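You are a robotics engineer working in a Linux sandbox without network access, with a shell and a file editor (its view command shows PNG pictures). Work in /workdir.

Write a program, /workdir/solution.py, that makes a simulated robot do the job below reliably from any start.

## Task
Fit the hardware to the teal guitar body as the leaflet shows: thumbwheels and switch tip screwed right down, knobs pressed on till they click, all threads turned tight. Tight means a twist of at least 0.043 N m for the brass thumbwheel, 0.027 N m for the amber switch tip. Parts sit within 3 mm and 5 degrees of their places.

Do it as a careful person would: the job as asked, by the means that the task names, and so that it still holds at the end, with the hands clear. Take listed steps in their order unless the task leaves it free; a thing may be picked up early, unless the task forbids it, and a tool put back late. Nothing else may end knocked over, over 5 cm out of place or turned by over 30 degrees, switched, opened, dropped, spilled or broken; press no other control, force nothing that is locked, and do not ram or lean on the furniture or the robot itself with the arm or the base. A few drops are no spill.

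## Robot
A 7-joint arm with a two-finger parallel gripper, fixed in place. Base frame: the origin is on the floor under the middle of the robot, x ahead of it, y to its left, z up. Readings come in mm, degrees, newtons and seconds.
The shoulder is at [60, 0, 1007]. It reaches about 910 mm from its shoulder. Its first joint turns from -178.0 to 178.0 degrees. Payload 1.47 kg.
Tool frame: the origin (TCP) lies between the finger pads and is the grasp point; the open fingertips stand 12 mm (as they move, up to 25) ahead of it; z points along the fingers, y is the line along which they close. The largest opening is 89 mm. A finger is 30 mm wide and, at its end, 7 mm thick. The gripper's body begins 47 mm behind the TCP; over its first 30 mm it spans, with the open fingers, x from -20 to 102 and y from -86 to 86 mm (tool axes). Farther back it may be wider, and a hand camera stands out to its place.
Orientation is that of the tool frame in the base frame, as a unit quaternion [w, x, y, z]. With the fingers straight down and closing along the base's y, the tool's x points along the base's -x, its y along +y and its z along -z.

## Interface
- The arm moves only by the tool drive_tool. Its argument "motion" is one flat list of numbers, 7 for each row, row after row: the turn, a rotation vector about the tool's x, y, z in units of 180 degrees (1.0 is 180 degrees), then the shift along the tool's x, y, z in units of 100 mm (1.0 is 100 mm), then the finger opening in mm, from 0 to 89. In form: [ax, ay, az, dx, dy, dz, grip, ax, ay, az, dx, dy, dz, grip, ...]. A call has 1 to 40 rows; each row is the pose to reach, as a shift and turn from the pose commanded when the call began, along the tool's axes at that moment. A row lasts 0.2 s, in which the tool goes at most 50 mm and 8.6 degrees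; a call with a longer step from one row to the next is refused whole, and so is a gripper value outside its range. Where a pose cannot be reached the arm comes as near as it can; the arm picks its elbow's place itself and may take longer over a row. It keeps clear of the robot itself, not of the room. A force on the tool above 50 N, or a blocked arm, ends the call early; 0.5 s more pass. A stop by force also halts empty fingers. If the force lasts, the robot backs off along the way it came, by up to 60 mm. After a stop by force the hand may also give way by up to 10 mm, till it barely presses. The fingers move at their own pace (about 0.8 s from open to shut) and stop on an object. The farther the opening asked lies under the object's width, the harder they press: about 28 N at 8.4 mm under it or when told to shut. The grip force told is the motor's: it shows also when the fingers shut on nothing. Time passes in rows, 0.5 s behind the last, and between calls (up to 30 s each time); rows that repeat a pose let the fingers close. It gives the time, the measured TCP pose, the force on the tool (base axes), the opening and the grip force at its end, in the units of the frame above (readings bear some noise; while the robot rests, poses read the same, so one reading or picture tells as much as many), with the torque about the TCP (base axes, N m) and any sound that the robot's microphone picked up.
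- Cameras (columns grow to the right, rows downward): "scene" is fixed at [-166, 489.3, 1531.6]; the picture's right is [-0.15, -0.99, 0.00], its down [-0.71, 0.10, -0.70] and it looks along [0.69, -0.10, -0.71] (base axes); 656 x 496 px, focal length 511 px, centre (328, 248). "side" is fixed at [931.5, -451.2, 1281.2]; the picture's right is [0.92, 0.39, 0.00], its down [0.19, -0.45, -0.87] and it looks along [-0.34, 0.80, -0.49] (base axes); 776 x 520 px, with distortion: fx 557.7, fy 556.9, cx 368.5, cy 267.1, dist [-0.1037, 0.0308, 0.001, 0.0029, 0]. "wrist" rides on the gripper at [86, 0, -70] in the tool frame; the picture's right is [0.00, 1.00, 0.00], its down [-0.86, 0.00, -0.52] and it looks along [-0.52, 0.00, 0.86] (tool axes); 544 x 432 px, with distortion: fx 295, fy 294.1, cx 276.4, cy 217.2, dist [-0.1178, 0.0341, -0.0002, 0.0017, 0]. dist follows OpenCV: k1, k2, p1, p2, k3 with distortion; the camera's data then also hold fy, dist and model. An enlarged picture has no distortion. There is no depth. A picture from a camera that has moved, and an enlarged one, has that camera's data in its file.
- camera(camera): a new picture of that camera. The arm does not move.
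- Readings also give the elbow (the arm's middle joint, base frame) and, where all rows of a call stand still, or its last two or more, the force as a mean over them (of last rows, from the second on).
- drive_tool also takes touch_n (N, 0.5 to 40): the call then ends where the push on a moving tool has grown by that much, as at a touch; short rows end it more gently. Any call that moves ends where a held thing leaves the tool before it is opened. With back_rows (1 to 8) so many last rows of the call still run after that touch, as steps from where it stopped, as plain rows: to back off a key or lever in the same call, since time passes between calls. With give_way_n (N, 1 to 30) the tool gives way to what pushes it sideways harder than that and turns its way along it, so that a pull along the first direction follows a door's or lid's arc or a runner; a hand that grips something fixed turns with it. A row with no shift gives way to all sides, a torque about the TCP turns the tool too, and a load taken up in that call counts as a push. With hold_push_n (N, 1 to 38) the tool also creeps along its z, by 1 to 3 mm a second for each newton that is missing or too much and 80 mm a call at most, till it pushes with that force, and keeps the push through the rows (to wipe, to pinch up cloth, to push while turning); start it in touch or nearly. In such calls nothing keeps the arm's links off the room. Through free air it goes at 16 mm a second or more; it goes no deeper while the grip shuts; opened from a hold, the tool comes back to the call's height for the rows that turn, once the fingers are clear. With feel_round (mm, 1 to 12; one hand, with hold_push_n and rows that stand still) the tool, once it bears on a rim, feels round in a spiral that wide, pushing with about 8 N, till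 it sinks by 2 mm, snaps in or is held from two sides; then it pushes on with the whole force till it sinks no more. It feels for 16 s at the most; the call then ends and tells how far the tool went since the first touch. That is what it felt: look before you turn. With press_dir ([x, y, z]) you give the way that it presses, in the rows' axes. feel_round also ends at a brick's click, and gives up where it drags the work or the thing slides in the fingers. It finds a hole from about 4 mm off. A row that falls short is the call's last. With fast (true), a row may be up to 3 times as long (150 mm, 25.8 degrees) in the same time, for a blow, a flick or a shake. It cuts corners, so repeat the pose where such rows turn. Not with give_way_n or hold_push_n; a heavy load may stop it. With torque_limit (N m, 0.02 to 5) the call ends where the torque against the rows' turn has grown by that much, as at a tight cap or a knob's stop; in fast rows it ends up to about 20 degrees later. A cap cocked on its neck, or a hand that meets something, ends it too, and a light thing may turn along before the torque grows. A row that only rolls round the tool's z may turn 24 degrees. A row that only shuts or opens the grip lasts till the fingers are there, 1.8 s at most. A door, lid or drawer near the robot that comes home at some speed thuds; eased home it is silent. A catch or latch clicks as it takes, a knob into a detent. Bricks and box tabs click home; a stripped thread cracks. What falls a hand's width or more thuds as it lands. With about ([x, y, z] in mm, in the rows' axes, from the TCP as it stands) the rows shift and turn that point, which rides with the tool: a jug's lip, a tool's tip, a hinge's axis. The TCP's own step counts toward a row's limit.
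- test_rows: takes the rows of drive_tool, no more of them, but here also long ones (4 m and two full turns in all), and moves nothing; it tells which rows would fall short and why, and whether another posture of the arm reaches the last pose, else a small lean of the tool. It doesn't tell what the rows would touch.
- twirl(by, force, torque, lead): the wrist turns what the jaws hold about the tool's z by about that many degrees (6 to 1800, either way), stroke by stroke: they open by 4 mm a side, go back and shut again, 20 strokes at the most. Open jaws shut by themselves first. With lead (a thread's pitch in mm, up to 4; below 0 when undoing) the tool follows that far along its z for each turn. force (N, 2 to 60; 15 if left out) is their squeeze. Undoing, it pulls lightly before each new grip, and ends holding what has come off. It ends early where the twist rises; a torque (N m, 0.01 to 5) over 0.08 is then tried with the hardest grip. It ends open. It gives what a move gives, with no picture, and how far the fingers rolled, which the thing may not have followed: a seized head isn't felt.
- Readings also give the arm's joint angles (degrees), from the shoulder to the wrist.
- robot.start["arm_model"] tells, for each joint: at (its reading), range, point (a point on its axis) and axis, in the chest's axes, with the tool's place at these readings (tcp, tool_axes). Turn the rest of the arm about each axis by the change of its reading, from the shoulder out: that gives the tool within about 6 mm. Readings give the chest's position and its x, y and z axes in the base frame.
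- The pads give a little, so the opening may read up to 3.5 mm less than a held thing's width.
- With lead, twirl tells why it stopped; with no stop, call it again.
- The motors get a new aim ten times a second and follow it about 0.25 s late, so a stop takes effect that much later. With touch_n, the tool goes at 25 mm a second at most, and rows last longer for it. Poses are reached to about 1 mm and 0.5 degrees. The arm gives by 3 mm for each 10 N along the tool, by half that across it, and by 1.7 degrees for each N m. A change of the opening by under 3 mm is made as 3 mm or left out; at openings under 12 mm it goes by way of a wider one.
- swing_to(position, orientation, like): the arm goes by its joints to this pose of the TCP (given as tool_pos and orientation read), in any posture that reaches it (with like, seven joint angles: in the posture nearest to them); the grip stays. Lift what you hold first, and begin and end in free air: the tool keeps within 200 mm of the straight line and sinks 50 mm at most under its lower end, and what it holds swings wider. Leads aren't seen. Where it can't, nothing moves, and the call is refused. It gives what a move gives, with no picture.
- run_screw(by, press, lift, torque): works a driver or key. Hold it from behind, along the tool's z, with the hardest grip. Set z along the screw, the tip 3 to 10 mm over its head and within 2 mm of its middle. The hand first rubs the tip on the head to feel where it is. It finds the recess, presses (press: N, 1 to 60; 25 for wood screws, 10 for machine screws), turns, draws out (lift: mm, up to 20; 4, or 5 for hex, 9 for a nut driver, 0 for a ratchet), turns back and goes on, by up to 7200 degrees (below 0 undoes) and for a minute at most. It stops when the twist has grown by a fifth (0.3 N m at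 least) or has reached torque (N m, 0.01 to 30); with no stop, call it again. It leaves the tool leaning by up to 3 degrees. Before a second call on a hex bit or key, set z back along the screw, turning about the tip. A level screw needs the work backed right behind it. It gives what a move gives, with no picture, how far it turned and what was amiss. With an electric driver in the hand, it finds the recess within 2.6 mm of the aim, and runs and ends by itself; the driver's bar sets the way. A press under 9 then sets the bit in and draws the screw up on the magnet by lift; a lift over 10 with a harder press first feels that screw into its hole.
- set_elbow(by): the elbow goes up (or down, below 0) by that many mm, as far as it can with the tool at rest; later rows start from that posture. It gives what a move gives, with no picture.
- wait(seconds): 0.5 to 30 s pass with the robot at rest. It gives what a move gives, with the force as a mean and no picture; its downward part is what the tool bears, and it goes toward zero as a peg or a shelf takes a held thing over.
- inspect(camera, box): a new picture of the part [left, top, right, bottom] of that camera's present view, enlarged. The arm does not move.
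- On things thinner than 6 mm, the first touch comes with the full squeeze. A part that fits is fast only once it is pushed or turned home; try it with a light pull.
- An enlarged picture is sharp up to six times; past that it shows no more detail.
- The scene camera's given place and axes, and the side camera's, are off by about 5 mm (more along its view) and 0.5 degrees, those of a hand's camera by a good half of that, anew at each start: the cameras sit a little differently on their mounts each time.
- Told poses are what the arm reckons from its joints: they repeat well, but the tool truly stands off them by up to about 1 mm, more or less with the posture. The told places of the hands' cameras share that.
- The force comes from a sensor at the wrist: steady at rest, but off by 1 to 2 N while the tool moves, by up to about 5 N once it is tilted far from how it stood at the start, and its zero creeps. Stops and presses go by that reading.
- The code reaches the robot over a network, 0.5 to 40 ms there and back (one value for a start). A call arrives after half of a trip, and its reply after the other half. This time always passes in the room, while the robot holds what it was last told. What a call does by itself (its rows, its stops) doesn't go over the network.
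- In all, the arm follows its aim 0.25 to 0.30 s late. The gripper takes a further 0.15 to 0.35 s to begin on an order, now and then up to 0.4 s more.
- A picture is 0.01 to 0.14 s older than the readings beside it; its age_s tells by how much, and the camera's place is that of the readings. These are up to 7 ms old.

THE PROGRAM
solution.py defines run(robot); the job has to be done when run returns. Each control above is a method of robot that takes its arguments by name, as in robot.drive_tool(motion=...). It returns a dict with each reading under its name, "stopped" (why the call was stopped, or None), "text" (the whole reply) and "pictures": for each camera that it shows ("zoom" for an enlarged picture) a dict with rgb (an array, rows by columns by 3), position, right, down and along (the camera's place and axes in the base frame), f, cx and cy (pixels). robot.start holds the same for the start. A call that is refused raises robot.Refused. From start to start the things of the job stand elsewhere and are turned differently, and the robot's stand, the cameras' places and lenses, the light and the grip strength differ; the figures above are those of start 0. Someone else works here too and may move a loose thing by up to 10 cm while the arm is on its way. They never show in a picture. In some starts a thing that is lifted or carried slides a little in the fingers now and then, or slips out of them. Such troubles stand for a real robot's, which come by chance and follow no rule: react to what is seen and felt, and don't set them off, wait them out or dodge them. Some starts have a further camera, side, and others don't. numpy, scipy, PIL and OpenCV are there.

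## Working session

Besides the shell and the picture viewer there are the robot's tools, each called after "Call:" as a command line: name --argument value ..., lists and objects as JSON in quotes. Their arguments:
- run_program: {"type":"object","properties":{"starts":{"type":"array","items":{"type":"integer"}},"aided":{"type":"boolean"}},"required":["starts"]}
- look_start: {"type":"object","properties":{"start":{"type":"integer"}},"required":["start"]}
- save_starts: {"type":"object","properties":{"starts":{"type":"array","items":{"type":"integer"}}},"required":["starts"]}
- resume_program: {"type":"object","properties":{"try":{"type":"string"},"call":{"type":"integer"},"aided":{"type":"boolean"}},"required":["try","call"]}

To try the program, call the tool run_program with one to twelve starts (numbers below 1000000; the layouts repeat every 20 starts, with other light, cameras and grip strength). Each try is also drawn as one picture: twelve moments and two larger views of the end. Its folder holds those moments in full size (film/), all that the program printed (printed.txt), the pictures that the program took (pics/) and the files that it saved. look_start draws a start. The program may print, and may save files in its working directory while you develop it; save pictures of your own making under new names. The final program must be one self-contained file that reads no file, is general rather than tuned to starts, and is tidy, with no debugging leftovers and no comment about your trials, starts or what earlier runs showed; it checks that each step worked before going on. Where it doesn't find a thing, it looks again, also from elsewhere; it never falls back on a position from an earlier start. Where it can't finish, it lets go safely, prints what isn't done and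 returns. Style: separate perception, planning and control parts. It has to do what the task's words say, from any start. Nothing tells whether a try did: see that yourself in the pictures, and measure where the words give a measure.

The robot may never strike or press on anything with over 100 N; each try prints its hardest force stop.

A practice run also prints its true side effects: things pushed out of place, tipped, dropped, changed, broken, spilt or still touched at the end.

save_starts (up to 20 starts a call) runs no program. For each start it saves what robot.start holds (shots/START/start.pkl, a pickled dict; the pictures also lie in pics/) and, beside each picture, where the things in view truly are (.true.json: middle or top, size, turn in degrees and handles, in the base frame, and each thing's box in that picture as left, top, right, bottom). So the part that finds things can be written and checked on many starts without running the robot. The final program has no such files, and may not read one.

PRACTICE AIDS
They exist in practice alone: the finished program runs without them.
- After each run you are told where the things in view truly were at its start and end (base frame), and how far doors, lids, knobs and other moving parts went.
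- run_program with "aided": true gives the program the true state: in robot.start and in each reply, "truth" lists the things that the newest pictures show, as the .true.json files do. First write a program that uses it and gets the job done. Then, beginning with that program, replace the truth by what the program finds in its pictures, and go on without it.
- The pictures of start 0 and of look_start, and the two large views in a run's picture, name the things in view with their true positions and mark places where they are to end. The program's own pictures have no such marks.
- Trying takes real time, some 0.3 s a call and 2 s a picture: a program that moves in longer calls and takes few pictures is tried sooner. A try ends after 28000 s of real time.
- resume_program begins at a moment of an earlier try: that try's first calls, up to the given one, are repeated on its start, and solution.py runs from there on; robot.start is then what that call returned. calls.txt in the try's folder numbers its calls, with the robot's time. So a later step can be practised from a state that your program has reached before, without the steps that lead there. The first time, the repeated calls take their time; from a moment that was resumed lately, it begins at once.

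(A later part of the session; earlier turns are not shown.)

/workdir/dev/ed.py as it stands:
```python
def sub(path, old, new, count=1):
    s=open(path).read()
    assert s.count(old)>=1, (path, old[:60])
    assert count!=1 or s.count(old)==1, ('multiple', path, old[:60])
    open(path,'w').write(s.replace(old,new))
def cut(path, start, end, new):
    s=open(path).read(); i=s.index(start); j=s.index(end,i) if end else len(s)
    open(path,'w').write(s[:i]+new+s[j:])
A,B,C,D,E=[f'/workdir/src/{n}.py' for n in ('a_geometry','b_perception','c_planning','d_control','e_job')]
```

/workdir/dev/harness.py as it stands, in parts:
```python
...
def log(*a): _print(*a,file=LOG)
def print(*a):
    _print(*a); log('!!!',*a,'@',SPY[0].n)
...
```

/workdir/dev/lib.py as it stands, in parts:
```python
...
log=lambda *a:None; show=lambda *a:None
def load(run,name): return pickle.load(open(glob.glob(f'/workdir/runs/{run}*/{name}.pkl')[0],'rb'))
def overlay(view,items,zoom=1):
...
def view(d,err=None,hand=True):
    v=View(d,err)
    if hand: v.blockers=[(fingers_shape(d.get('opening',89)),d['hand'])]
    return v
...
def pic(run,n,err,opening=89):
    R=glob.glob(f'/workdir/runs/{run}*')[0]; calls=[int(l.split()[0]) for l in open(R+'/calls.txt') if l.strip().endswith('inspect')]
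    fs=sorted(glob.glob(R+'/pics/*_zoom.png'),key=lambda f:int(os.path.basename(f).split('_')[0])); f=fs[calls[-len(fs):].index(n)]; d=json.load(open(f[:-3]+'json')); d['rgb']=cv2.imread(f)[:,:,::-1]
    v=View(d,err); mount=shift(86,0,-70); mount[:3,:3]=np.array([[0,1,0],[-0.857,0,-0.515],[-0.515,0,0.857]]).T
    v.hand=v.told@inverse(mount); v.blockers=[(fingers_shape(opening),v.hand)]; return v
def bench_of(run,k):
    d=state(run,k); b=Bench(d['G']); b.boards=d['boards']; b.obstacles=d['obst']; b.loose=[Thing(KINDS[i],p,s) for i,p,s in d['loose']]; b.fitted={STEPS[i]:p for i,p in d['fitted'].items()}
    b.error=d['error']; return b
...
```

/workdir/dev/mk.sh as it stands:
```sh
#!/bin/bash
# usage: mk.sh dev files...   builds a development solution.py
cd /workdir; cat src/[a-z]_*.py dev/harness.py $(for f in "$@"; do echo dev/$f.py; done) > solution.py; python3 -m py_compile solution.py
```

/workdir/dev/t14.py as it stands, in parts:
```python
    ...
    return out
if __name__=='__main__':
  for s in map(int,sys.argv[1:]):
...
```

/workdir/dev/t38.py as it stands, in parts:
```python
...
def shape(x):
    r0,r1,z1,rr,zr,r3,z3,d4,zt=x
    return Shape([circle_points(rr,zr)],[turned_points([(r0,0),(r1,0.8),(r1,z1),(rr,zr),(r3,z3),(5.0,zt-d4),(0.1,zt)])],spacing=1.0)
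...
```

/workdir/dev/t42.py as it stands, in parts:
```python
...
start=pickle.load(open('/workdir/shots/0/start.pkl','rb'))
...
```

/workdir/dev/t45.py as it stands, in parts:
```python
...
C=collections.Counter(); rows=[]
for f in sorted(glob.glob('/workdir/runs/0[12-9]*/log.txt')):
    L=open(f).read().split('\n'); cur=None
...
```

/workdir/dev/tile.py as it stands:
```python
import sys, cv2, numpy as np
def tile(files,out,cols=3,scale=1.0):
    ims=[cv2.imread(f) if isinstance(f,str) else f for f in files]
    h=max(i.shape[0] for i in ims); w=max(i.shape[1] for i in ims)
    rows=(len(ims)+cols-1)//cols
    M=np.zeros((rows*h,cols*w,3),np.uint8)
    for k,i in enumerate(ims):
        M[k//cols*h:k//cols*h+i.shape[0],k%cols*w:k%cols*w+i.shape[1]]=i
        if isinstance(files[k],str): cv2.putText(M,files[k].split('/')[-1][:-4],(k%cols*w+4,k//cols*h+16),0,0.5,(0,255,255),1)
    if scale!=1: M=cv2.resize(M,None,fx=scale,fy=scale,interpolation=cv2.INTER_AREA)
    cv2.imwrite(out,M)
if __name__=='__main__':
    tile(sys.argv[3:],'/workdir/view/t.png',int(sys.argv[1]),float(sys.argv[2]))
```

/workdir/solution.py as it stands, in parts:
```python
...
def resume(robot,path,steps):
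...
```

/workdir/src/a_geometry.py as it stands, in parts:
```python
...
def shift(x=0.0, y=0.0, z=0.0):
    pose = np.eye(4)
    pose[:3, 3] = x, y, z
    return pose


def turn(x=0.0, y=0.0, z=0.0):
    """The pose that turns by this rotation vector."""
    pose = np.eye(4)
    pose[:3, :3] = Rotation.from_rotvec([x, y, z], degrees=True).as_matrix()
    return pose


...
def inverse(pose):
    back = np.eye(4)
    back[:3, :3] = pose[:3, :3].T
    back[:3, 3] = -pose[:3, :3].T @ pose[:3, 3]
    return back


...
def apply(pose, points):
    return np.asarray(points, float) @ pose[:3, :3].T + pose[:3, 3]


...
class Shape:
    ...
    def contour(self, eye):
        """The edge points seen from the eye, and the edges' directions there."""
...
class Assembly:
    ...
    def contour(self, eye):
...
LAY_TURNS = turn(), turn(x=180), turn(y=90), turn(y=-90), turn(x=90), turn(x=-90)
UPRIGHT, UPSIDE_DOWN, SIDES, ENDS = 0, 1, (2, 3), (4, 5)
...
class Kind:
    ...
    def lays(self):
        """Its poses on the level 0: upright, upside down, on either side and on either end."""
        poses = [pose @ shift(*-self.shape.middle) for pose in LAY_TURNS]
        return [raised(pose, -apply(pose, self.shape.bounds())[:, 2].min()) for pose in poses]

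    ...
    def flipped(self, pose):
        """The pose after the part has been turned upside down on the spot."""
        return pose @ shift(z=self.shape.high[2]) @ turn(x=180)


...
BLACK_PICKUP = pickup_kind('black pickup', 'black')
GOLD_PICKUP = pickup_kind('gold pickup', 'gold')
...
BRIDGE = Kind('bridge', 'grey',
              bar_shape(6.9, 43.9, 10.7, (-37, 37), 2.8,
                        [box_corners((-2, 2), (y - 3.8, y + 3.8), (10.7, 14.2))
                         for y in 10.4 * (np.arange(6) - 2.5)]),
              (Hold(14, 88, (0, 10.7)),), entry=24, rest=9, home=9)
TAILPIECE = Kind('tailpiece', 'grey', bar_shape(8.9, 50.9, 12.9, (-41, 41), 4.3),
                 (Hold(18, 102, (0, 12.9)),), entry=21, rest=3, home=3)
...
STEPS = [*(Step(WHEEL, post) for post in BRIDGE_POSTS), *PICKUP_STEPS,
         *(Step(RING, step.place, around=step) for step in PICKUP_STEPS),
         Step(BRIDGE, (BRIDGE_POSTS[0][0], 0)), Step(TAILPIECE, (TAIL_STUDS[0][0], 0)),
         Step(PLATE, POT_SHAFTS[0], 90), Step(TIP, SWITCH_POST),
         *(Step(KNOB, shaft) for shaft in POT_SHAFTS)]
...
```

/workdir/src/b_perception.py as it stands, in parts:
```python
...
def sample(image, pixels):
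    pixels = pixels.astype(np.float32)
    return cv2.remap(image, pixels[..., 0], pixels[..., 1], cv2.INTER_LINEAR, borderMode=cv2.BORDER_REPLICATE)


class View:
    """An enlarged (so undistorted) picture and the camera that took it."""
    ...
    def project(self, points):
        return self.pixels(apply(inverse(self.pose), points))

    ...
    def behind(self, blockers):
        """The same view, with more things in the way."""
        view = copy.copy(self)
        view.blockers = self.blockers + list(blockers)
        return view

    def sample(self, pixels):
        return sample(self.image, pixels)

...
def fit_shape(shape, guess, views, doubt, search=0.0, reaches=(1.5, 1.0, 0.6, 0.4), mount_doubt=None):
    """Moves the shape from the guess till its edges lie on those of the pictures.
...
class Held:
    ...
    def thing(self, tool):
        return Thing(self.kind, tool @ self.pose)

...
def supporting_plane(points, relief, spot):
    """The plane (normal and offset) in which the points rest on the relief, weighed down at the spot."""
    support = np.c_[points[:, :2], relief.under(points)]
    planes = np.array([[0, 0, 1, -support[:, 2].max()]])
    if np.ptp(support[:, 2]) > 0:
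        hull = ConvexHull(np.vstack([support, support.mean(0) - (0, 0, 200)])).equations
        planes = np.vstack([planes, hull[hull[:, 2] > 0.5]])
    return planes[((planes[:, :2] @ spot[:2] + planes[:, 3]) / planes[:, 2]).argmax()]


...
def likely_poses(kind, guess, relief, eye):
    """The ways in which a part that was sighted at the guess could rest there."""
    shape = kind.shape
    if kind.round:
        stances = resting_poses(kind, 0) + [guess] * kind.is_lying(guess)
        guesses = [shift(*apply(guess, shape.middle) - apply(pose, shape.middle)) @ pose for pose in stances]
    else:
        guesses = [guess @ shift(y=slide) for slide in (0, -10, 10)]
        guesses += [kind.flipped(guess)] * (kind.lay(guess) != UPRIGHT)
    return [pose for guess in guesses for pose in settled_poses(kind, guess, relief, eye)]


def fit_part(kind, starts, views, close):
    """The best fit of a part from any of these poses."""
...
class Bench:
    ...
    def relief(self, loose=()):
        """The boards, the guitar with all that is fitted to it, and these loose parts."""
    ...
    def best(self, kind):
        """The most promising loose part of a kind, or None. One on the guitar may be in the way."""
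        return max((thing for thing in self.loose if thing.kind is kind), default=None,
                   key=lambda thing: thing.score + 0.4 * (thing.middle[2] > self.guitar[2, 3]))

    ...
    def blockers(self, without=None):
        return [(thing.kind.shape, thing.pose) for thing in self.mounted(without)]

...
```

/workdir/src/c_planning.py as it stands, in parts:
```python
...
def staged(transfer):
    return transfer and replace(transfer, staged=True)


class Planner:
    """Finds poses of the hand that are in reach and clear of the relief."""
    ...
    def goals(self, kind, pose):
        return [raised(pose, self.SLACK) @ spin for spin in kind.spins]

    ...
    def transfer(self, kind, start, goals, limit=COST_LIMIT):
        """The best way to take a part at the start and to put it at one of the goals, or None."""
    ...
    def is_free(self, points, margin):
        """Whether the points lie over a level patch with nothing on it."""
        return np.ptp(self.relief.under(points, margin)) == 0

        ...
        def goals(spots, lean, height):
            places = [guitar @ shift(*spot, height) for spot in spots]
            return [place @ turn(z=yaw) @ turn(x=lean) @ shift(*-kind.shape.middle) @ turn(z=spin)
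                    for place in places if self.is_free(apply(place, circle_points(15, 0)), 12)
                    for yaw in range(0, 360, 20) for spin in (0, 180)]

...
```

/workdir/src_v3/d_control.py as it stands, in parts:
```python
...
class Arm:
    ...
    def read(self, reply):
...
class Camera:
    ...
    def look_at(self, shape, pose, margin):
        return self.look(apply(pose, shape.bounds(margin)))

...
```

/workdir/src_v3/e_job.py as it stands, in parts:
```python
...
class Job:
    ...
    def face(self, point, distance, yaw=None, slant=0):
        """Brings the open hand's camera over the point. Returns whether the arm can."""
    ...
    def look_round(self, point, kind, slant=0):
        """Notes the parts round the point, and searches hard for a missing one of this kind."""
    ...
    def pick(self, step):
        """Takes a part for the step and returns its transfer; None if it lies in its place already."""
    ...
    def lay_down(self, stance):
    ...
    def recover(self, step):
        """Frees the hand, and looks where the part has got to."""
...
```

```bash
cd /workdir; dev/L 032_start73 0 200 150 -q | grep -v -E 'round|seek|track|seat|left|^$|set_e' | head -70; ls runs/032_start73 | grep -E 'examine|take|held|check' | tr '\n' ' '
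```

```text
CASE 031_start73
STATE 7 call 4 cpu 23
===== tailpiece (-102, 0)
examine tailp(-206.5,73.0,-33.1 t90 s0.87) tailp(-206.3,79.3,-33.1 t90 s0.85)
  T 8 napkin 932,362,758 y0 t0
  T 10 body 403,-19,773 y-90 t0 | pickup 403,-4,783 y-90 t0 | ring 404,-4,786 y-90 t0 | pickup 404,-89,783 y-90 t0 | ring 404,-89,786 y90 t0 | bridge 404,48,
  T 14 board 430,-350,744 y-90 t0
guitar [402.47 -4.68 781.31 -0. -0.01 -89.53] 0.77
!!! Trying again: the fingers cannot get at the tailpiece. @ 16
===== tailpiece (-102, 0)
check [ 0.62 -0.13 0.98 -0.02 0.74 -0.01] 0.07
examine tailp(-217.7,90.8,-32.5 t90 s0.85) tailp(-218.3,90.6,-33.1 t90 s0.88)
  T 28 body 396,-32,773 y-90 t0 | pickup 396,-17,783 y-90 t0 | ring 397,-16,786 y-90 t0 | pickup 396,-102,783 y-90 t0 | ring 397,-101,786 y90 t0 | bridge 397
guitar [395.47 -17.44 781.22 -0. -0.01 -89.58] 0.72
!!! Trying again: the fingers cannot get at the tailpiece. @ 34
===== tailpiece (-102, 0)
check [ 0.77 -0.42 5.02 0.26 1.44 -0.1 ] 0.03
examine tailp(-231.9,98.0,-33.0 t90 s0.88) tailp(-231.0,97.3,-33.1 t90 s0.80)
plan STAGED w13 f6.5 c4.9 o25/25 p30/-60 r26/29 at [489.12 213.69 777.36]
measured tailp(-231.0,97.3,-32.7 t90 s0.81)
plan STAGED w13 f6.5 c4.8 o25/25 p30/-60 r26/29 at [489.12 213.71 777.76]
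  T 47 mat 590,473,427 y-90 t0
  T 48 tailpi 492,212,749 y91 t90
  T 49 tailpi 492,212,756 y97 t90
  T 50 tailpi 492,212,765 y91 t90
  T 51 tailpi 306,-131,845 y120 t90
  T 53 tailpi 306,-131,833 y120 t90
[53] drive 12r g6.9 touch_n=5 t598.3 p[319.8,-154.6,837.0] F[0.2,0.5,0.1] T0.08 w12.8/20.2 ['stopped in row 9: touch']
[55] drive 6r g6.9 touch_n=5 t600.4 p[319.8,-154.6,836.9] F[0.1,0.6,0.3] T0.05 w12.8/20.1 ['stopped in row 3: touch']
===== tailpiece (-102, 0)
examine tailp(111.6,-89.3,52.1 t90 s1.00) tailp(112.7,-91.3,50.9 t90 s0.95)
plan STAGED w18 f0.0 c2.8 o30/30 p60/-30 r-64/41 at [ 285.73 -142.88 836.28]
measured tailp(113.0,-89.5,49.8 t90 s0.97)
plan STAGED w18 f0.0 c2.8 o30/30 p60/-30 r-63/41 at [ 287.41 -142.93 835.2 ]
  T 69 tailpi 307,-132,840 y121 t90
  T 70 tailpi 307,-132,849 y121 t90
  T 71 tailpi 488,-139,800 y31 t0
  T 73 tailpi 488,-139,789 y31 t0
[73] drive 12r g12.0 touch_n=5 t635.9 p[489.5,-139.9,811.8] F[0.2,0.2,0.4] T0.01 w18.0/19.4 ['stopped in row 9: touch']
[75] drive 6r g12.0 touch_n=5 t638.0 p[489.6,-140.0,811.7] F[-0.4,0.3,0.6] T0.01 w18.0/19.0 ['stopped in row 3: touch']
===== tailpiece (-102, 0)
examine tailp(119.3,91.1,7.8 t0 s1.00) tailp(121.0,91.1,6.4 t0 s0.96)
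plan w18 f4.5 c0.8 o30/30 p0/0 r41/14 at [ 487.62 -138.26 810.7 ]
measured tailp(120.2,91.0,6.7 t0 s0.95)
plan w18 f1.5 c0.9 o30/30 p0/0 r41/14 at [ 487.5 -137.51 808.02]
  T 87 tailpi 489,-139,796 y31 t0
  T 88 tailpi 489,-139,805 y31 t0
  T 89 tailpi 385,84,820 y91 t0
held [-0.04 0.02 0.02 0.04 -0. 0.58] 0.97 [-0.02 0.06 0.08 0.08 -0.01 0.64] 0.97
  T 92 tailpi 396,84,812 y90 t0
  T 93 tailpi 396,84,792 y90 t0
[93] drive 12r g12.0 touch_n=5 t666.9 p[394.2,84.7,810.5] F[0.0,0.2,-0.8] T0.0 w18.0/23.0 ['stopped in row 12: touch']
[95] drive 2r g12.0 touch_n=5 t669.0 p[394.1,85.1,810.5] F[-0.2,0.1,0.2] T0.0 w18.0/22.7 ['stopped in row 2: touch']
check [-0.34 0.35 -0.13 -0.18 -0.41 0.07] 0.90
o0006_examine0.jpg o0020_check0.jpg o0024_examine0.jpg o0038_check0.jpg o0042_examine0.jpg o0045_take0.jpg o0045_take1.jpg o0060_examine0.jpg o0064_take0.jpg o0064_take1.jpg o0080_examine0.jpg o0083_take0.jpg o0083_take1.jpg o0090_held0.jpg o0099_check0.jpg 
```

```bash
cd /workdir && cat > dev/f2.py <<'E'

# ---------------- fault injection: blocks are laid down wrong way up on the guitar, and forgotten
_do2=Job.do; _route=Planner.route; _grasps=grasps
def tumble(j,step,lay):
    global grasps
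    for goal in (4,lay):
        def route(self,thing,seat,guitar):
            global grasps
            if goal!=4: grasps=lambda kind,l:_grasps(kind,lay)
            poses=[guitar@shift(*s)@turn(z=y)@thing.kind.lays[goal] for s in ((110,-90),(-135,95),(120,90)) for y in ((90,-90) if goal==4 else range(0,360,30))]
            t=self.transfer(thing.kind,thing.pose,[g for p in poses if self.is_free(apply(p,thing.kind.shape.shell),6) for g in self.goals(thing.kind,p)])
            grasps=_grasps; return staged(t)
        Planner.route=route
        try: j.lay_down(j.pick(step).put)
        finally: Planner.route=_route
    t=j.bench.best(step.kind); j.bench.loose.remove(t); j.last_seen=t.middle
    for k,d in enumerate((220,150)):
        j.face(t.middle,d,slant=k*3); cv2.imwrite(f'u_{step.kind.name[:5]}{k}.png',j.camera.look_at(t.kind.shape,t.pose,10).image[:,:,::-1])
    log('INJECTED',t)
def _do3(self,step):
    flip=self.bench.first_place[1]>100
    if step.kind.tumbles:
        try: tumble(self,step,1 if flip else 2); self.look_round(self.last_seen,step.kind)
        except Exception: log(traceback.format_exc()); self.recover(step)
    return _do2(self,step)
Job.do=_do3
STEPS[8:]=[]
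E
dev/mk.sh f2
```

```text
(no output)
```

Call:
run_program --starts '[67,72]' --aided true

```text
start 67: the program ran to its end; ended at 2078 s after 718 calls; force stops 0; side effects: none; picture: runs/033_start67/film.png
truly, at the start (base frame, mm): teal guitar body middle [463.0, 294.0, 773.0], turned -45.0 degrees; black bridge pickup middle [742.0, 167.0, 761.0], turned -98.0 degrees; cream pickup ring middle [622.0, 43.0, 752.0], turned -45.0 degrees; gold neck pickup middle [786.0, 81.0, 761.0], turned 139.0 degrees; cream pickup ring middle [676.0, -47.0, 752.0], turned -168.0 degrees; six-saddle bridge middle [259.0, 566.0, 755.0], turned 52.0 degrees; black tailpiece middle [287.0, 602.0, 754.0], turned 52.0 degrees; white control plate middle [170.0, 450.0, 757.0], turned -38.0 degrees; brass thumbwheel middle [200.0, 555.0, 757.0], turned -38.0 degrees; black dome knob middle [159.0, 527.0, 757.0], turned -38.0 degrees; brass thumbwheel middle [264.0, 506.0, 757.0], turned -38.0 degrees; black dome knob middle [203.0, 493.0, 757.0], turned -38.0 degrees; amber switch tip middle [246.0, 459.0, 757.0], turned -38.0 degrees; hardware board middle [225.0, 521.0, 750.0], turned -38.0 degrees
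truly, at the end (base frame, mm): teal guitar body middle [463.0, 293.0, 773.0], turned -45.0 degrees; black bridge pickup middle [453.0, 304.0, 783.0], turned 135.0 degrees; cream pickup ring middle [453.0, 304.0, 786.0], turned -45.0 degrees; gold neck pickup middle [513.0, 244.0, 783.0], turned -45.0 degrees; cream pickup ring middle [513.0, 244.0, 786.0], turned -45.0 degrees; six-saddle bridge middle [472.0, 160.0, 789.0], turned 75.0 degrees; black tailpiece middle [287.0, 602.0, 754.0], turned 52.0 degrees; white control plate middle [170.0, 450.0, 757.0], turned -38.0 degrees; brass thumbwheel middle [442.0, 366.0, 789.0], turned -68.0 degrees; black dome knob middle [159.0, 527.0, 757.0], turned -38.0 degrees; brass thumbwheel middle [390.0, 314.0, 789.0], turned -67.0 degrees; black dome knob middle [203.0, 493.0, 757.0], turned -38.0 degrees; amber switch tip middle [246.0, 459.0, 757.0], turned -38.0 degrees; pickup board middle [693.0, 57.0, 744.0], turned -45.0 degrees; hardware board middle [225.0, 521.0, 750.0], turned -38.0 degrees; guitar hardware leaflet middle [720.0, 503.0, 873.0], turned -61.0 degrees
is flat (facet 1 is coplanar with the interior point)

While executing:  | qhull i Qt
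Options selected for Qhull 2020.2.r 2020/08/31:
  run-id 1586748795  incidence  Qtriangulate  _pre-merge  _zero-centrum
  _max-width 2e+02  Error-roundoff 1.1e-12  _one-merge 7.6e-12
  _near-inside 3.8e-11  Visible-distance 2.2e-12  U-max-coplanar 2.2e-12
  Width-outside 4.3e-12  _wide-facet 1.3e-11  _maxoutside 8.7e-12

The input to qhull appears to be less than 3 dimensional, or a
computation has overflowed.

Qhull could not construct a clearly convex simplex from points:
- p14(v4): 5.2e+02 1.5e+02 7.8e+02
- p22(v3): 5e+02 1.5e+02 5.8e+02
- p21(v2): 5.3e+02 1.4e+02 7.4e+02
- p0(v1): 4.8e+02 1.6e+02 7.8e+02

The center point is coplanar with a facet, or a vertex is coplanar
with a neighboring facet.  The maximum round off error for
computing distances is 1.1e-12.  The center point, facets and distances
to the center point are as follows:

center point    507.5    149.9    720.1

facet p22 p21 p0 distance= 4.9e-14
facet p14 p21 p0 distance= 1e-13
facet p14 p22 p0 distance= 1.6e-14
facet p14 p22 p21 distance= 1.1e-14

These points either have a maximum or minimum x-coordinate, or
they maximize the determinant for k coordinates.  Trial points
are first selected from points that maximize a coordinate.

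The min and max coordinates for each dimension are:
  0:     475.7       533  difference= 57.27
  1:     143.5       158  difference= 14.5
  2:     577.7     781.5  difference= 203.8

If the input should be full dimensional, you have several options that
may determine an initial simplex:
  - use 'QJ'  to joggle the input and make it full dimensional
  - use 'QbB' to scale the points to the unit cube
  - use 'QR0' to randomly rotate the input for different maximum points
  - use 'Qs'  to search all points for the initial simplex
  - use 'En'  to specify a maximum roundoff error less than 1.1e-12.
  - trace execution with 'T3' to see the determinant for each point.

If the input is lower dimensional:
  - use 'QJ' to joggle the input and make it full dimensional
  - use 'Qbk:0Bk:0' to delete coordinate k from the input.  You should
    pick the coordinate with the least range.  The hull will have the
    correct topology.
  - determine the flat containing the points, rotate the points
    into a coordinate plane, and delete the other coordinates.
  - add one or more points to make the input full dimensional.
.
Stopped: the bridge could not be fitted.
Not done: bridge, tailpiece.

start 72: the program ran to its end; ended at 1397 s after 559 calls; force stops 0; side effects: none; picture: runs/033_start72/film.png
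truly, at the start (base frame, mm): teal guitar body middle [428.0, 39.0, 773.0], turned -93.0 degrees; black bridge pickup middle [488.0, -252.0, 761.0], turned 93.0 degrees; cream pickup ring middle [376.0, -267.0, 752.0], turned -95.0 degrees; gold neck pickup middle [517.0, -368.0, 761.0], turned -56.0 degrees; cream pickup ring middle [356.0, -357.0, 752.0], turned -61.0 degrees; six-saddle bridge middle [467.0, 365.0, 755.0], turned 2.0 degrees; black tailpiece middle [513.0, 366.0, 754.0], turned 2.0 degrees; white control plate middle [321.0, 359.0, 757.0], turned -88.0 degrees; brass thumbwheel middle [422.0, 403.0, 757.0], turned -88.0 degrees; black dome knob middle [373.0, 416.0, 757.0], turned -88.0 degrees; brass thumbwheel middle [425.0, 323.0, 757.0], turned -88.0 degrees; black dome knob middle [375.0, 361.0, 757.0], turned -88.0 degrees; amber switch tip middle [377.0, 306.0, 757.0], turned -88.0 degrees; hardware board middle [411.0, 363.0, 750.0], turned -88.0 degrees
truly, at the end (base frame, mm): teal guitar body middle [427.0, 38.0, 773.0], turned -93.0 degrees; black bridge pickup middle [427.0, 52.0, 783.0], turned 86.0 degrees; cream pickup ring middle [428.0, 52.0, 786.0], turned -94.0 degrees; gold neck pickup middle [424.0, -34.0, 783.0], turned 87.0 degrees; cream pickup ring middle [424.0, -34.0, 786.0], turned -94.0 degrees; six-saddle bridge middle [529.0, 182.0, 826.0], turned 87.0 degrees; black tailpiece middle [513.0, 366.0, 754.0], turned 2.0 degrees; white control plate middle [321.0, 359.0, 757.0], turned -88.0 degrees; brass thumbwheel middle [467.0, 102.0, 789.0], turned -120.0 degrees; black dome knob middle [373.0, 416.0, 757.0], turned -88.0 degrees; brass thumbwheel middle [393.0, 106.0, 789.0], turned -121.0 degrees;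 black dome knob middle [375.0, 361.0, 757.0], turned -88.0 degrees; amber switch tip middle [377.0, 306.0, 757.0], turned -88.0 degrees; hardware board middle [411.0, 363.0, 750.0], turned -88.0 degrees; guitar hardware leaflet middle [775.0, 13.0, 873.0], turned -72.0 degrees
t 1 is coplanar with the interior point)

While executing:  | qhull i Qt
Options selected for Qhull 2020.2.r 2020/08/31:
  run-id 1571202320  incidence  Qtriangulate  _pre-merge  _zero-centrum
  _max-width 2.1e+02  Error-roundoff 1.1e-12  _one-merge 7.6e-12
  _near-inside 3.8e-11  Visible-distance 2.2e-12  U-max-coplanar 2.2e-12
  Width-outside 4.3e-12  _wide-facet 1.3e-11  _maxoutside 8.7e-12

The input to qhull appears to be less than 3 dimensional, or a
computation has overflowed.

Qhull could not construct a clearly convex simplex from points:
- p18(v4): 5.8e+02 1.8e+02 7.8e+02
- p22(v3): 5.6e+02 1.8e+02 5.8e+02
- p21(v2): 5.9e+02 1.8e+02 7.4e+02
- p0(v1): 5.3e+02 1.8e+02 7.8e+02

The center point is coplanar with a facet, or a vertex is coplanar
with a neighboring facet.  The maximum round off error for
computing distances is 1.1e-12.  The center point, facets and distances
to the center point are as follows:

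center point    565.1    179.2      720

facet p22 p21 p0 distance= -2.6e-14
facet p18 p21 p0 distance= -2.8e-14
facet p18 p22 p0 distance= 1.4e-14
facet p18 p22 p21 distance= 2.7e-14

These points either have a maximum or minimum x-coordinate, or
they maximize the determinant for k coordinates.  Trial points
are first selected from points that maximize a coordinate.

The min and max coordinates for each dimension are:
  0:     529.7     588.7  difference= 59.08
  1:     179.2     179.2  difference= 2.842e-14
  2:     576.2     781.9  difference= 205.7

If the input should be full dimensional, you have several options that
may determine an initial simplex:
  - use 'QJ'  to joggle the input and make it full dimensional
  - use 'QbB' to scale the points to the unit cube
  - use 'QR0' to randomly rotate the input for different maximum points
  - use 'Qs'  to search all points for the initial simplex
  - use 'En'  to specify a maximum roundoff error less than 1.1e-12.
  - trace execution with 'T3' to see the determinant for each point.

If the input is lower dimensional:
  - use 'QJ' to joggle the input and make it full dimensional
  - use 'Qbk:0Bk:0' to delete coordinate k from the input.  You should
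    pick the coordinate with the least range.  The hull will have the
    correct topology.
  - determine the flat containing the points, rotate the points
    into a coordinate plane, and delete the other coordinates.
  - add one or more points to make the input full dimensional.
.
Stopped: the bridge could not be fitted.
Not done: bridge, tailpiece.
```

```bash
cd /workdir && for r in 67 72; do echo "## $r"; dev/L 033_start$r 0 900 110 -q | grep -E '^examine|^measured|=====|!!!|INJ|^  T.* t[0-9]{2,3}' | grep -v -E 'thumb|ring|Qhull|QH' | awk '!/^  T/ || /t1[0-9][0-9]/' | uniq | cut -c1-100 | head -42; done; python3 - <<'E'
import cv2,glob,numpy as np
fs=sorted(glob.glob('/workdir/runs/033_start67/u_*'))+sorted(glob.glob('/workdir/runs/033_start72/u_*1.png')); print(fs)
ims=[cv2.resize(cv2.imread(f),(400,318),interpolation=cv2.INTER_AREA) for f in fs]
while len(ims)%3: ims.append(ims[0]*0)
cv2.imwrite('/tmp/m.png',np.vstack([np.hstack(ims[k:k+3]) for k in range(0,len(ims),3)]))
E
```

```text
## 67
examine pickub(302.5,106.6,-20.9 t0 s0.85) pickub(301.9,106.7,-23.1 t0 s0.97)
measured pickub(301.9,106.6,-22.1 t0 s0.96)
examine pickub(110.0,-90.1,36.1 t90 s1.00) pickub(112.7,-89.8,32.4 t89 s0.82)
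measured pickub(112.8,-89.4,32.4 t90 s0.83)
  T 169 pickup 470,164,810 y-75 t180
  T 171 pickup 470,164,795 y-75 t180
INJECTED pickub(110.1,-90.3,12.5 t180 s1.00)
===== black pickup (0, 0)
examine pickub(113.0,-85.5,23.1 t169 s0.67) pickub(112.1,-86.9,12.0 t170 s0.86)
measured pickub(110.9,-88.1,12.2 t180 s0.82)
  T 191 pickup 470,164,802 y-75 t180
===== black pickup (0, 0)
examine pickub(-134.9,94.7,34.5 t90 s1.00) pickub(-135.1,95.6,32.4 t89 s0.84)
measured pickub(-137.4,96.3,32.6 t90 s0.87)
  T 213 pickup 402,266,1024 y-52 t135
  T 214 pickup 470,163,807 y-75 t180
===== black pickup (0, 0)
examine pickub(110.2,-90.8,14.7 t0 s1.00) None
examine pickub(54.4,-216.6,-23.1 t90 s0.58) pickub(57.1,-217.6,-23.1 t90 s0.44)
examine pickub(-47.8,-216.0,-36.3 t105 s0.66) None
examine pickub(-271.4,86.7,-2.8 t121 s0.41) None
examine pickub(-321.4,-215.1,-23.1 t90 s0.46) None
examine pickub(-195.7,-215.7,-23.1 t90 s0.42) pickub(-193.9,-216.6,-23.1 t90 s0.41)
examine pickub(122.4,-130.7,-35.6 t67 s0.68) None
examine pickub(200.7,-217.1,-38.4 t112 s0.67) None
!!! Trying again: no black pickup is to be seen. @ 279
===== black pickup (0, 0)
examine pickub(112.5,-88.7,10.3 t178 s0.81) pickub(112.0,-88.2,10.4 t179 s0.73)
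measured pickub(110.4,-89.9,12.3 t180 s0.71)
===== black pickup (0, 0)
examine pickub(-135.4,94.5,32.8 t90 s1.00) pickub(-135.8,94.2,31.0 t90 s0.95)
measured pickub(-137.7,95.5,32.7 t90 s0.79)
===== black pickup (0, 0)
examine pickub(110.7,-90.6,13.2 t0 s1.00) pickub(112.2,-88.5,11.3 t2 s0.88)
measured pickub(111.0,-89.3,12.4 t0 s0.84)
examine pickug(392.8,78.0,-21.0 t0 s0.76) pickug(392.6,77.9,-21.0 t0 s0.77)
measured pickug(392.5,81.1,-21.2 t0 s0.86)
examine pickug(-136.2,94.2,32.2 t90 s1.00) pickug(-139.3,92.8,24.0 t86 s0.85)
measured pickug(-137.9,94.3,33.5 t90 s0.68)
  T 390 pickup 470,162,810 y105 t179
  T 392 pickup 469,161,795 y105 t180
INJECTED pickug(110.2,-91.0,12.7 t180 s1.00)
## 72
examine pickub(301.5,77.1,-20.9 t0 s0.85) pickub(300.6,76.5,-22.8 t2 s0.96)
measured pickub(301.5,76.9,-22.3 t0 s0.94)
examine pickub(110.9,-89.6,35.6 t90 s1.00) pickub(112.3,-91.5,30.4 t90 s0.93)
measured pickub(112.4,-91.5,35.0 t90 s0.86)
INJECTED pickub(-134.7,95.0,17.3 t90 s1.00)
===== black pickup (0, 0)
examine pickub(-131.8,94.6,18.9 t90 s0.72) pickub(-133.9,93.8,15.5 t90 s0.99)
measured pickub(-136.2,95.0,18.7 t90 s0.76)
===== black pickup (0, 0)
examine pickub(-134.1,94.9,34.0 t90 s1.00) pickub(-134.7,93.2,32.2 t88 s0.89)
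measured pickub(-134.4,94.6,32.9 t90 s0.86)
===== black pickup (0, 0)
examine pickub(-134.8,94.6,13.5 t0 s1.00) pickub(-134.8,95.4,10.8 t1 s0.94)
measured pickub(-134.5,95.2,12.0 t0 s0.92)
examine pickug(414.4,113.3,-20.8 t0 s0.78) pickug(413.9,113.3,-22.9 t0 s0.87)
measured pickug(412.5,115.9,-21.3 t0 s0.85)
examine pickug(-136.6,94.7,32.3 t90 s1.00) pickug(-137.1,93.6,34.9 t90 s0.65)
measured pickug(-136.4,93.7,33.3 t90 s0.75)
INJECTED pickug(-135.2,94.1,19.1 t90 s1.00)
===== gold pickup (85, 0)
examine pickug(-138.5,94.0,19.0 t90 s0.71) pickug(-135.4,93.9,18.9 t90 s0.69)
measured pickug(-134.4,93.4,18.5 t90 s0.81)
===== gold pickup (85, 0)
examine pickug(119.6,90.7,37.9 t90 s1.00) pickug(121.3,87.7,30.7 t85 s0.92)
measured pickug(119.3,91.1,32.5 t90 s0.77)
===== gold pickup (85, 0)
examine pickug(110.7,-89.6,12.8 t0 s1.00) pickug(110.0,-88.7,11.0 t0 s0.92)
measured pickug(110.0,-88.3,11.8 t0 s0.90)
!!! Trying again: the part slipped out of the fingers. @ 329
===== gold pickup (85, 0)
examine pickug(90.0,-31.5,13.0 t0 s0.70) pickug(90.3,-31.9,10.5 t1 s0.87)
measured pickug(90.1,-32.8,12.2 t0 s0.84)
examine bridg(-314.1,23.6,-27.0 t0 s0.68) bridg(-313.4,23.6,-26.9 t0 s0.67)
measured bridg(-312.6,24.5,-26.4 t0 s0.77)
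examine bridg(-133.3,95.9,42.4 t90 s1.00) bridg(-133.0,93.3,42.9 t89 s0.89)
measured bridg(-132.6,94.0,43.7 t90 s0.69)
INJECTED bridg(109.6,-89.1,7.5 t90 s1.00)
===== bridge (-52, 0)
examine bridg(113.0,-93.6,7.1 t180 s0.70) bridg(112.4,-93.2,11.0 t165 s0.75)
===== bridge (-52, 0)
examine bridg(112.4,-93.2,11.0 t165 s0.75) bridg(110.8,-89.9,10.0 t172 s0.75)
measured bridg(109.4,-89.7,7.3 t180 s0.61)
['/workdir/runs/033_start67/u_black0.png', '/workdir/runs/033_start67/u_black1.png', '/workdir/runs/033_start67/u_bridg0.png', '/workdir/runs/033_start67/u_bridg1.png', '/workdir/runs/033_start67/u_gold 0.png', '/workdir/runs/033_start67/u_gold 1.png', '/workdir/runs/033_start72/u_black1.png', '/workdir/runs/033_start72/u_bridg1.png', '/workdir/runs/033_start72/u_gold 1.png']
```

View /tmp/m.png

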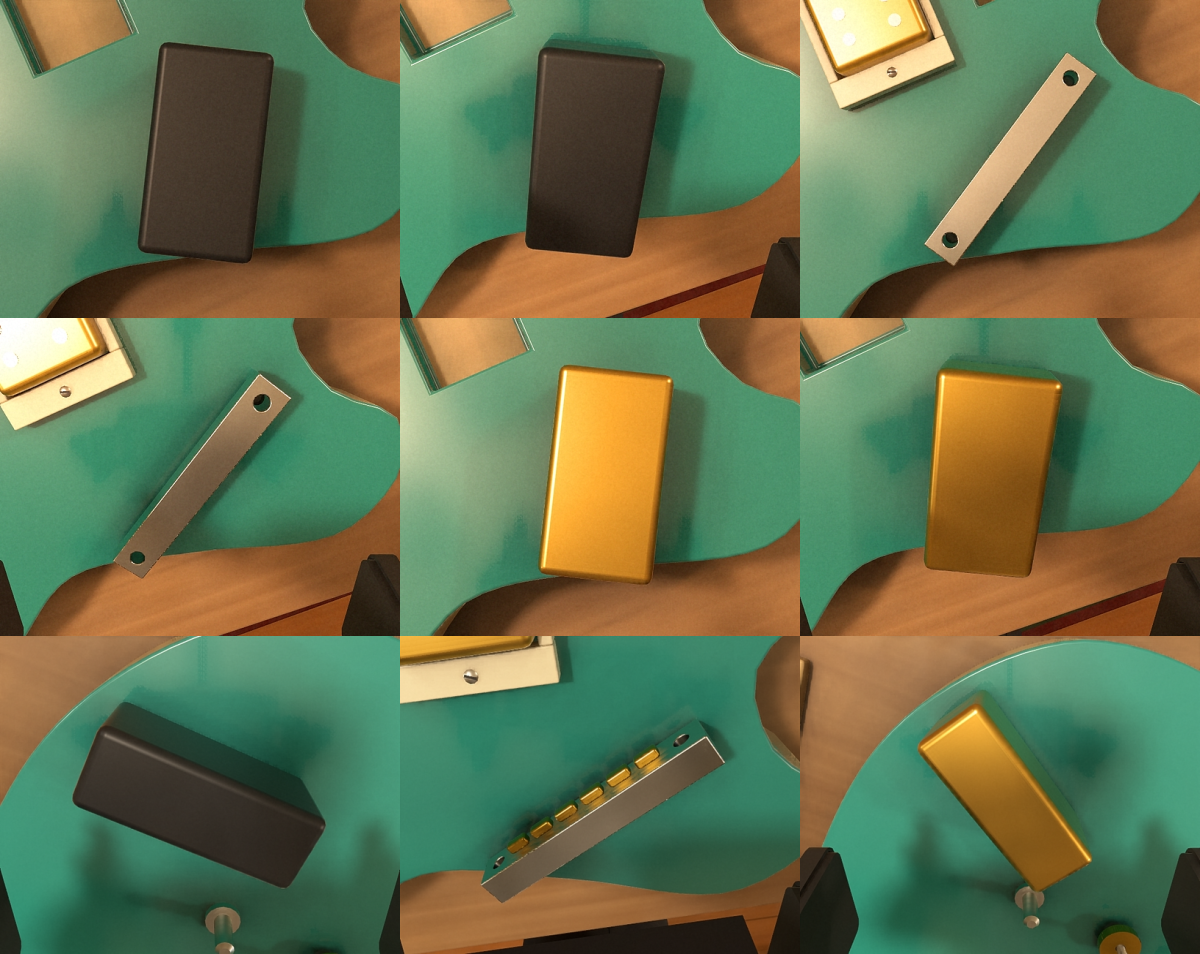

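```bash
cd /workdir && python3 - <<'E'
exec(open('/workdir/dev/ed.py').read())
sub(B,"hull = ConvexHull(np.vstack([support, support.mean(0) - (0, 0, 200)])).equations","hull = ConvexHull(np.vstack([support, support.mean(0) - (0, 0, 200)]), qhull_options='QJ').equations")
sub(B,"        guesses += [kind.flipped(guess)] * (kind.lay(guess) != UPRIGHT)\n","")
E
cd dev; cat > t49.py <<'E'
from lib import *
import re
NAMES={'pickub':BLACK_PICKUP,'pickug':GOLD_PICKUP,'bridg':BRIDGE,'tailp':TAILPIECE}
def cases(run,off=0):
    R=glob.glob(f'/workdir/runs/{run}*')[0]; n=0; k=0; T={}
    insp=[int(l.split()[0]) for l in open(R+'/calls.txt') if l.strip().endswith('inspect')]
    for l in open(R+'/log.txt'):
        m=re.match(r'   \[T\] (\d+)',l) or re.match(r'   \[(\d+)\]',l)
        if m: n=int(m.group(1))
        if l.startswith('   [T]'): T=re.findall(r"(\S+) (-?\d+),(-?\d+),(-?\d+) y(-?\d+) t(\d+)",l)
        m=re.match(r'examine (\w+)\((\S+),(\S+),(\S+) t(\d+)',l)
        if m and m.group(1) in NAMES: yield n+off,NAMES[m.group(1)],np.array([float(x) for x in m.groups()[1:4]]),T
def evidence(shape,fit,view): return (fit.score-0.5)*fit.seen*len(shape.contour(apply(inverse(fit.pose),view.eye))[0])
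if __name__=='__main__':
  for run in sys.argv[1:]:
    out=[]
    for n,kind,p,T in cases(run):
        b=bench_of(run,[s.kind for s in STEPS].index(kind)); w=apply(b.guitar,p)
        t=[x for x in T if np.linalg.norm(np.array(x[1:4],float)-w)<14 and x[0][:4] in kind.name]
        if not t or int(t[0][3])>815: continue
        t=t[0]; v=pic(run,n,b.error).behind(b.blockers()); relief=b.relief(); s=f'{kind.name[:4]} t{t[5]}:'
        for lay in (0,1,2,3):
            g=shift(*map(float,t[1:4]))@turn(z=float(t[4]))@LAY_TURNS[lay]@shift(*-kind.shape.middle)
            f=max((fit_part(kind,likely_poses(kind,g@shift(*kind.shape.middle)@turn(*(kind.lays[lay][2,:3]*y))@shift(*-kind.shape.middle),relief,v.eye),[v],True) for y in (0,90)),key=lambda f:f.score)
            s+=f' {f.score:.2f}/{evidence(kind.shape,f,v):.0f}'
        out.append(s)
    print(run,' | '.join(out),flush=True)
E
export OMP_NUM_THREADS=1; python3 t49.py 033_start67 031_start62 031_start63 031_start64 031_start65 031_start66 > /tmp/a.txt 2>&1 & python3 t49.py 033_start72 031_start67 031_start68 031_start69 031_start70 031_start71 > /tmp/b.txt 2>&1; wait; cat /tmp/a.txt /tmp/b.txt
```

```text
Traceback (most recent call last):
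  File "/workdir/dev/t49.py", line 21, in <module>
    t=t[0]; v=pic(run,n,b.error).behind(b.blockers()); relief=b.relief(); s=f'{kind.name[:4]} t{t[5]}:'
              ~~~^^^^^^^^^^^^^^^
  File "/workdir/dev/lib.py", line 27, in pic
    fs=sorted(glob.glob(R+'/pics/*_zoom.png'),key=lambda f:int(os.path.basename(f).split('_')[0])); f=fs[calls[-len(fs):].index(n)]; d=json.load(open(f[:-3]+'json')); d['rgb']=cv2.imread(f)[:,:,::-1]
                                                                                                         ~~~~~~~~~~~~~~~~~~~~~~^^^
ValueError: 681 is not in list
033_start72 blac t0: 0.84/109 0.56/10 0.50/-1 0.49/-2 | blac t90: 0.17/-103 0.41/-16 0.49/-1 0.32/-58 | blac t0: 0.80/95 0.74/41 0.56/10 0.46/-7 | gold t0: 0.69/59 0.43/-11 0.33/-54 0.35/-27 | gold t90: 0.15/-111 0.25/-43 0.27/-39 0.26/-41 | gold t0: 0.76/82 0.52/3 0.35/-26 0.41/-23 | gold t0: 0.66/50 0.61/20 0.67/52 0.55/9 | brid t0: 0.65/52 0.61/22 0.36/-42 0.46/-12 | brid t90: 0.09/-143 0.13/-73 0.10/-79 0.15/-68 | brid t90: 0.08/-146 0.09/-83 0.12/-97 0.16/-69
031_start67 blac t0: 0.82/90 0.59/13 0.47/-4 0.38/-19 | gold t0: 0.80/86 0.51/1 0.51/1 0.46/-5 | brid t0: 0.66/54 0.70/40 0.33/-51 0.36/-37 | tail t0: 0.96/121 0.99/112 0.49/-4 0.47/-7
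031_start68 blac t0: 0.73/73 0.42/-14 0.46/-12 0.46/-7 | gold t0: 0.84/96 0.40/-14 0.55/7 0.51/2 | brid t0: 0.66/55 0.57/13 0.25/-76 0.38/-30 | tail t0: 0.95/118 0.99/111 0.50/0 0.54/8
031_start69 blac t0: 0.71/67 0.62/21 0.55/13 0.55/8 | gold t0: 0.78/88 0.55/8 0.47/-6 0.53/5 | brid t0: 0.63/42 0.73/45 0.33/-52 0.46/-12 | tail t0: 0.85/91 0.72/50 0.51/2 0.59/24
031_start70 blac t21: 0.92/133 0.86/62 0.57/21 0.70/35 | gold t14: 0.89/122 0.77/47 0.65/47 0.64/25 | gold t0: 0.80/96 0.51/1 0.67/52 0.53/5 | brid t0: 0.74/80 0.67/34 0.46/-12 0.54/8 | tail t0: 0.95/118 0.99/112 0.47/-9 0.53/7
031_start71 blac t0: 0.84/107 0.48/-3 0.34/-50 0.32/-31 | blac t0: 0.85/110 0.46/-7 0.64/45 0.56/10 | gold t0: 0.89/112 0.54/5 0.54/6 0.50/-0 | brid t0: 0.64/47 0.62/23 0.28/-69 0.38/-30 | tail t0: 0.88/74 0.89/62 0.51/1 0.41/-14
```

```bash
cd /workdir && grep -E 'STATE [67]' runs/031_start67/log.txt runs/031_start72/log.txt; cat > dev/x2.py <<'E'

def run(robot):
    name='031_start67' if robot.start['tool_pos'][1]>150 else '031_start72'
    j=resume(robot,f'/workdir/runs/{name}/state7.pkl',[]); step=STEPS[7]
    try:
        for lay in (1,):
            tumble(j,step,lay)
            for k in range(4):
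                j.face(j.last_seen,150+70*(k%2),slant=k); cv2.imwrite(f'v{k}.png',j.camera.look_at(step.kind.shape,shift(*j.last_seen)@turn(z=45),10).image[:,:,::-1])
    except Exception: print(traceback.format_exc())
E
dev/mk.sh f2 x2; sed -i 's/^STEPS\[8:\]=\[\]//' solution.py
```

```text
runs/031_start67/log.txt:STATE 6 call 240 cpu 48
runs/031_start67/log.txt:STATE 7 call 261 cpu 50
runs/031_start72/log.txt:STATE 6 call 253 cpu 47
runs/031_start72/log.txt:STATE 7 call 278 cpu 50
```

Call:
resume_program --try "031_start67" --call 261 --aided true

```text
start 67: the program ran to its end; ended at 573 s after 52 calls; force stops 0; side effects: none; picture: runs/034_start67/film.png
truly, at the start (base frame, mm): teal guitar body middle [463.0, 294.0, 773.0], turned -45.0 degrees; black bridge pickup middle [742.0, 167.0, 761.0], turned -98.0 degrees; cream pickup ring middle [622.0, 43.0, 752.0], turned -45.0 degrees; gold neck pickup middle [786.0, 81.0, 761.0], turned 139.0 degrees; cream pickup ring middle [676.0, -47.0, 752.0], turned -168.0 degrees; six-saddle bridge middle [259.0, 566.0, 755.0], turned 52.0 degrees; black tailpiece middle [287.0, 602.0, 754.0], turned 52.0 degrees; white control plate middle [170.0, 450.0, 757.0], turned -38.0 degrees; brass thumbwheel middle [200.0, 555.0, 757.0], turned -38.0 degrees; black dome knob middle [159.0, 527.0, 757.0], turned -38.0 degrees; brass thumbwheel middle [264.0, 506.0, 757.0], turned -38.0 degrees; black dome knob middle [203.0, 493.0, 757.0], turned -38.0 degrees; amber switch tip middle [246.0, 459.0, 757.0], turned -38.0 degrees; hardware board middle [225.0, 521.0, 750.0], turned -38.0 degrees
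truly, at the end (base frame, mm): teal guitar body middle [463.0, 292.0, 773.0], turned -45.0 degrees; black bridge pickup middle [453.0, 301.0, 783.0], turned -45.0 degrees; cream pickup ring middle [454.0, 301.0, 786.0], turned -45.0 degrees; gold neck pickup middle [513.0, 242.0, 783.0], turned 135.0 degrees; cream pickup ring middle [512.0, 242.0, 786.0], turned -45.0 degrees; six-saddle bridge middle [417.0, 338.0, 798.0], turned -45.0 degrees; black tailpiece middle [469.0, 157.0, 788.0], turned 45.0 degrees; white control plate middle [170.0, 450.0, 757.0], turned -38.0 degrees; brass thumbwheel middle [442.0, 364.0, 789.0], turned -68.0 degrees; black dome knob middle [159.0, 527.0, 757.0], turned -38.0 degrees; brass thumbwheel middle [390.0, 312.0, 789.0], turned -68.0 degrees; black dome knob middle [203.0, 493.0, 757.0], turned -38.0 degrees; amber switch tip middle [246.0, 459.0, 757.0], turned -38.0 degrees; pickup board middle [693.0, 57.0, 744.0], turned -45.0 degrees; guitar hardware leaflet middle [720.0, 503.0, 873.0], turned -61.0 degrees
[ WARN:0@677.352] global loadsave.cpp:1063 imwrite_ Unsupported depth image for selected encoder is fallbacked to CV_8U.
```

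```bash
cd /workdir && R=$(ls -d runs/* | tail -1); echo $R; python3 - $R <<'E'
import cv2,glob,numpy as np,sys
R=sys.argv[1]
import os
fs=[R+'/u_tailp1.png',R+'/v0.png',R+'/v2.png']
z=sorted(glob.glob(R+'/pics/*_zoom.png'),key=lambda f:int(os.path.basename(f).split('_')[0]))
fs=[z[0]]+fs; print(fs)
ims=[cv2.imread(f) for f in fs]
cv2.imwrite('/tmp/m.png',np.vstack([np.hstack(ims[:2]),np.hstack(ims[2:])]))
E
```

```text
runs/034_start67
['runs/034_start67/pics/299_zoom.png', 'runs/034_start67/u_tailp1.png', 'runs/034_start67/v0.png', 'runs/034_start67/v2.png']
```

View /tmp/m.png

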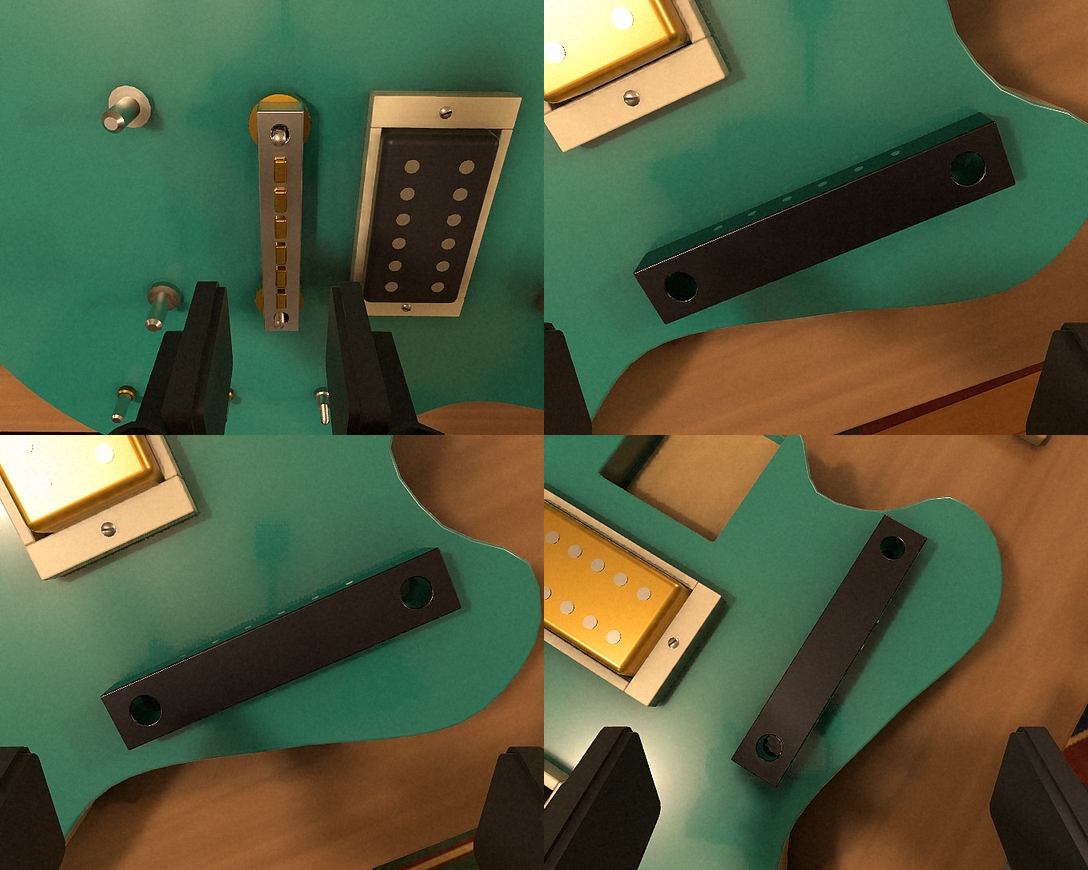

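```bash
cd /workdir/dev && cat > t50.py <<'E'
from lib import *
R='/workdir/runs/034_start67'; b=bench_of('031_start67',7); K=TAILPIECE
z=sorted(glob.glob(R+'/pics/*_zoom.png'),key=lambda f:int(os.path.basename(f).split('_')[0]))
up=b.best(K).pose; dn=shift(469,157,782)@turn(z=45)
rows=[]
for g in (up,dn):
  got=[]
  for f in z:
    d=json.load(open(f[:-3]+'json')); d['rgb']=cv2.imread(f)[:,:,::-1]; v=View(d,b.error)
    fit=fit_shape(K.shape,g,[v],(4,4,2,1,1,4),8,(3,2,1,.6))
    if fit.score>.75 and fit.seen>.95:
        out=[]
        for y in (-41,41):
            grid=np.dstack([*np.meshgrid(np.linspace(-7,7,140),np.linspace(y-7,y+7,140)),np.full((140,140),12.9)])
            out.append(v.sample(v.project(apply(fit.pose,grid))))
        got.append(np.hstack(out))
  rows.append(np.hstack((got+[got[0]*0]*4)[:4]))
im=np.vstack(rows); cv2.imwrite('/tmp/m.png',(255*(im[:,:,::-1]/255)**.6).astype(np.uint8))
E
python3 t50.py
```

```text
(no output)
```

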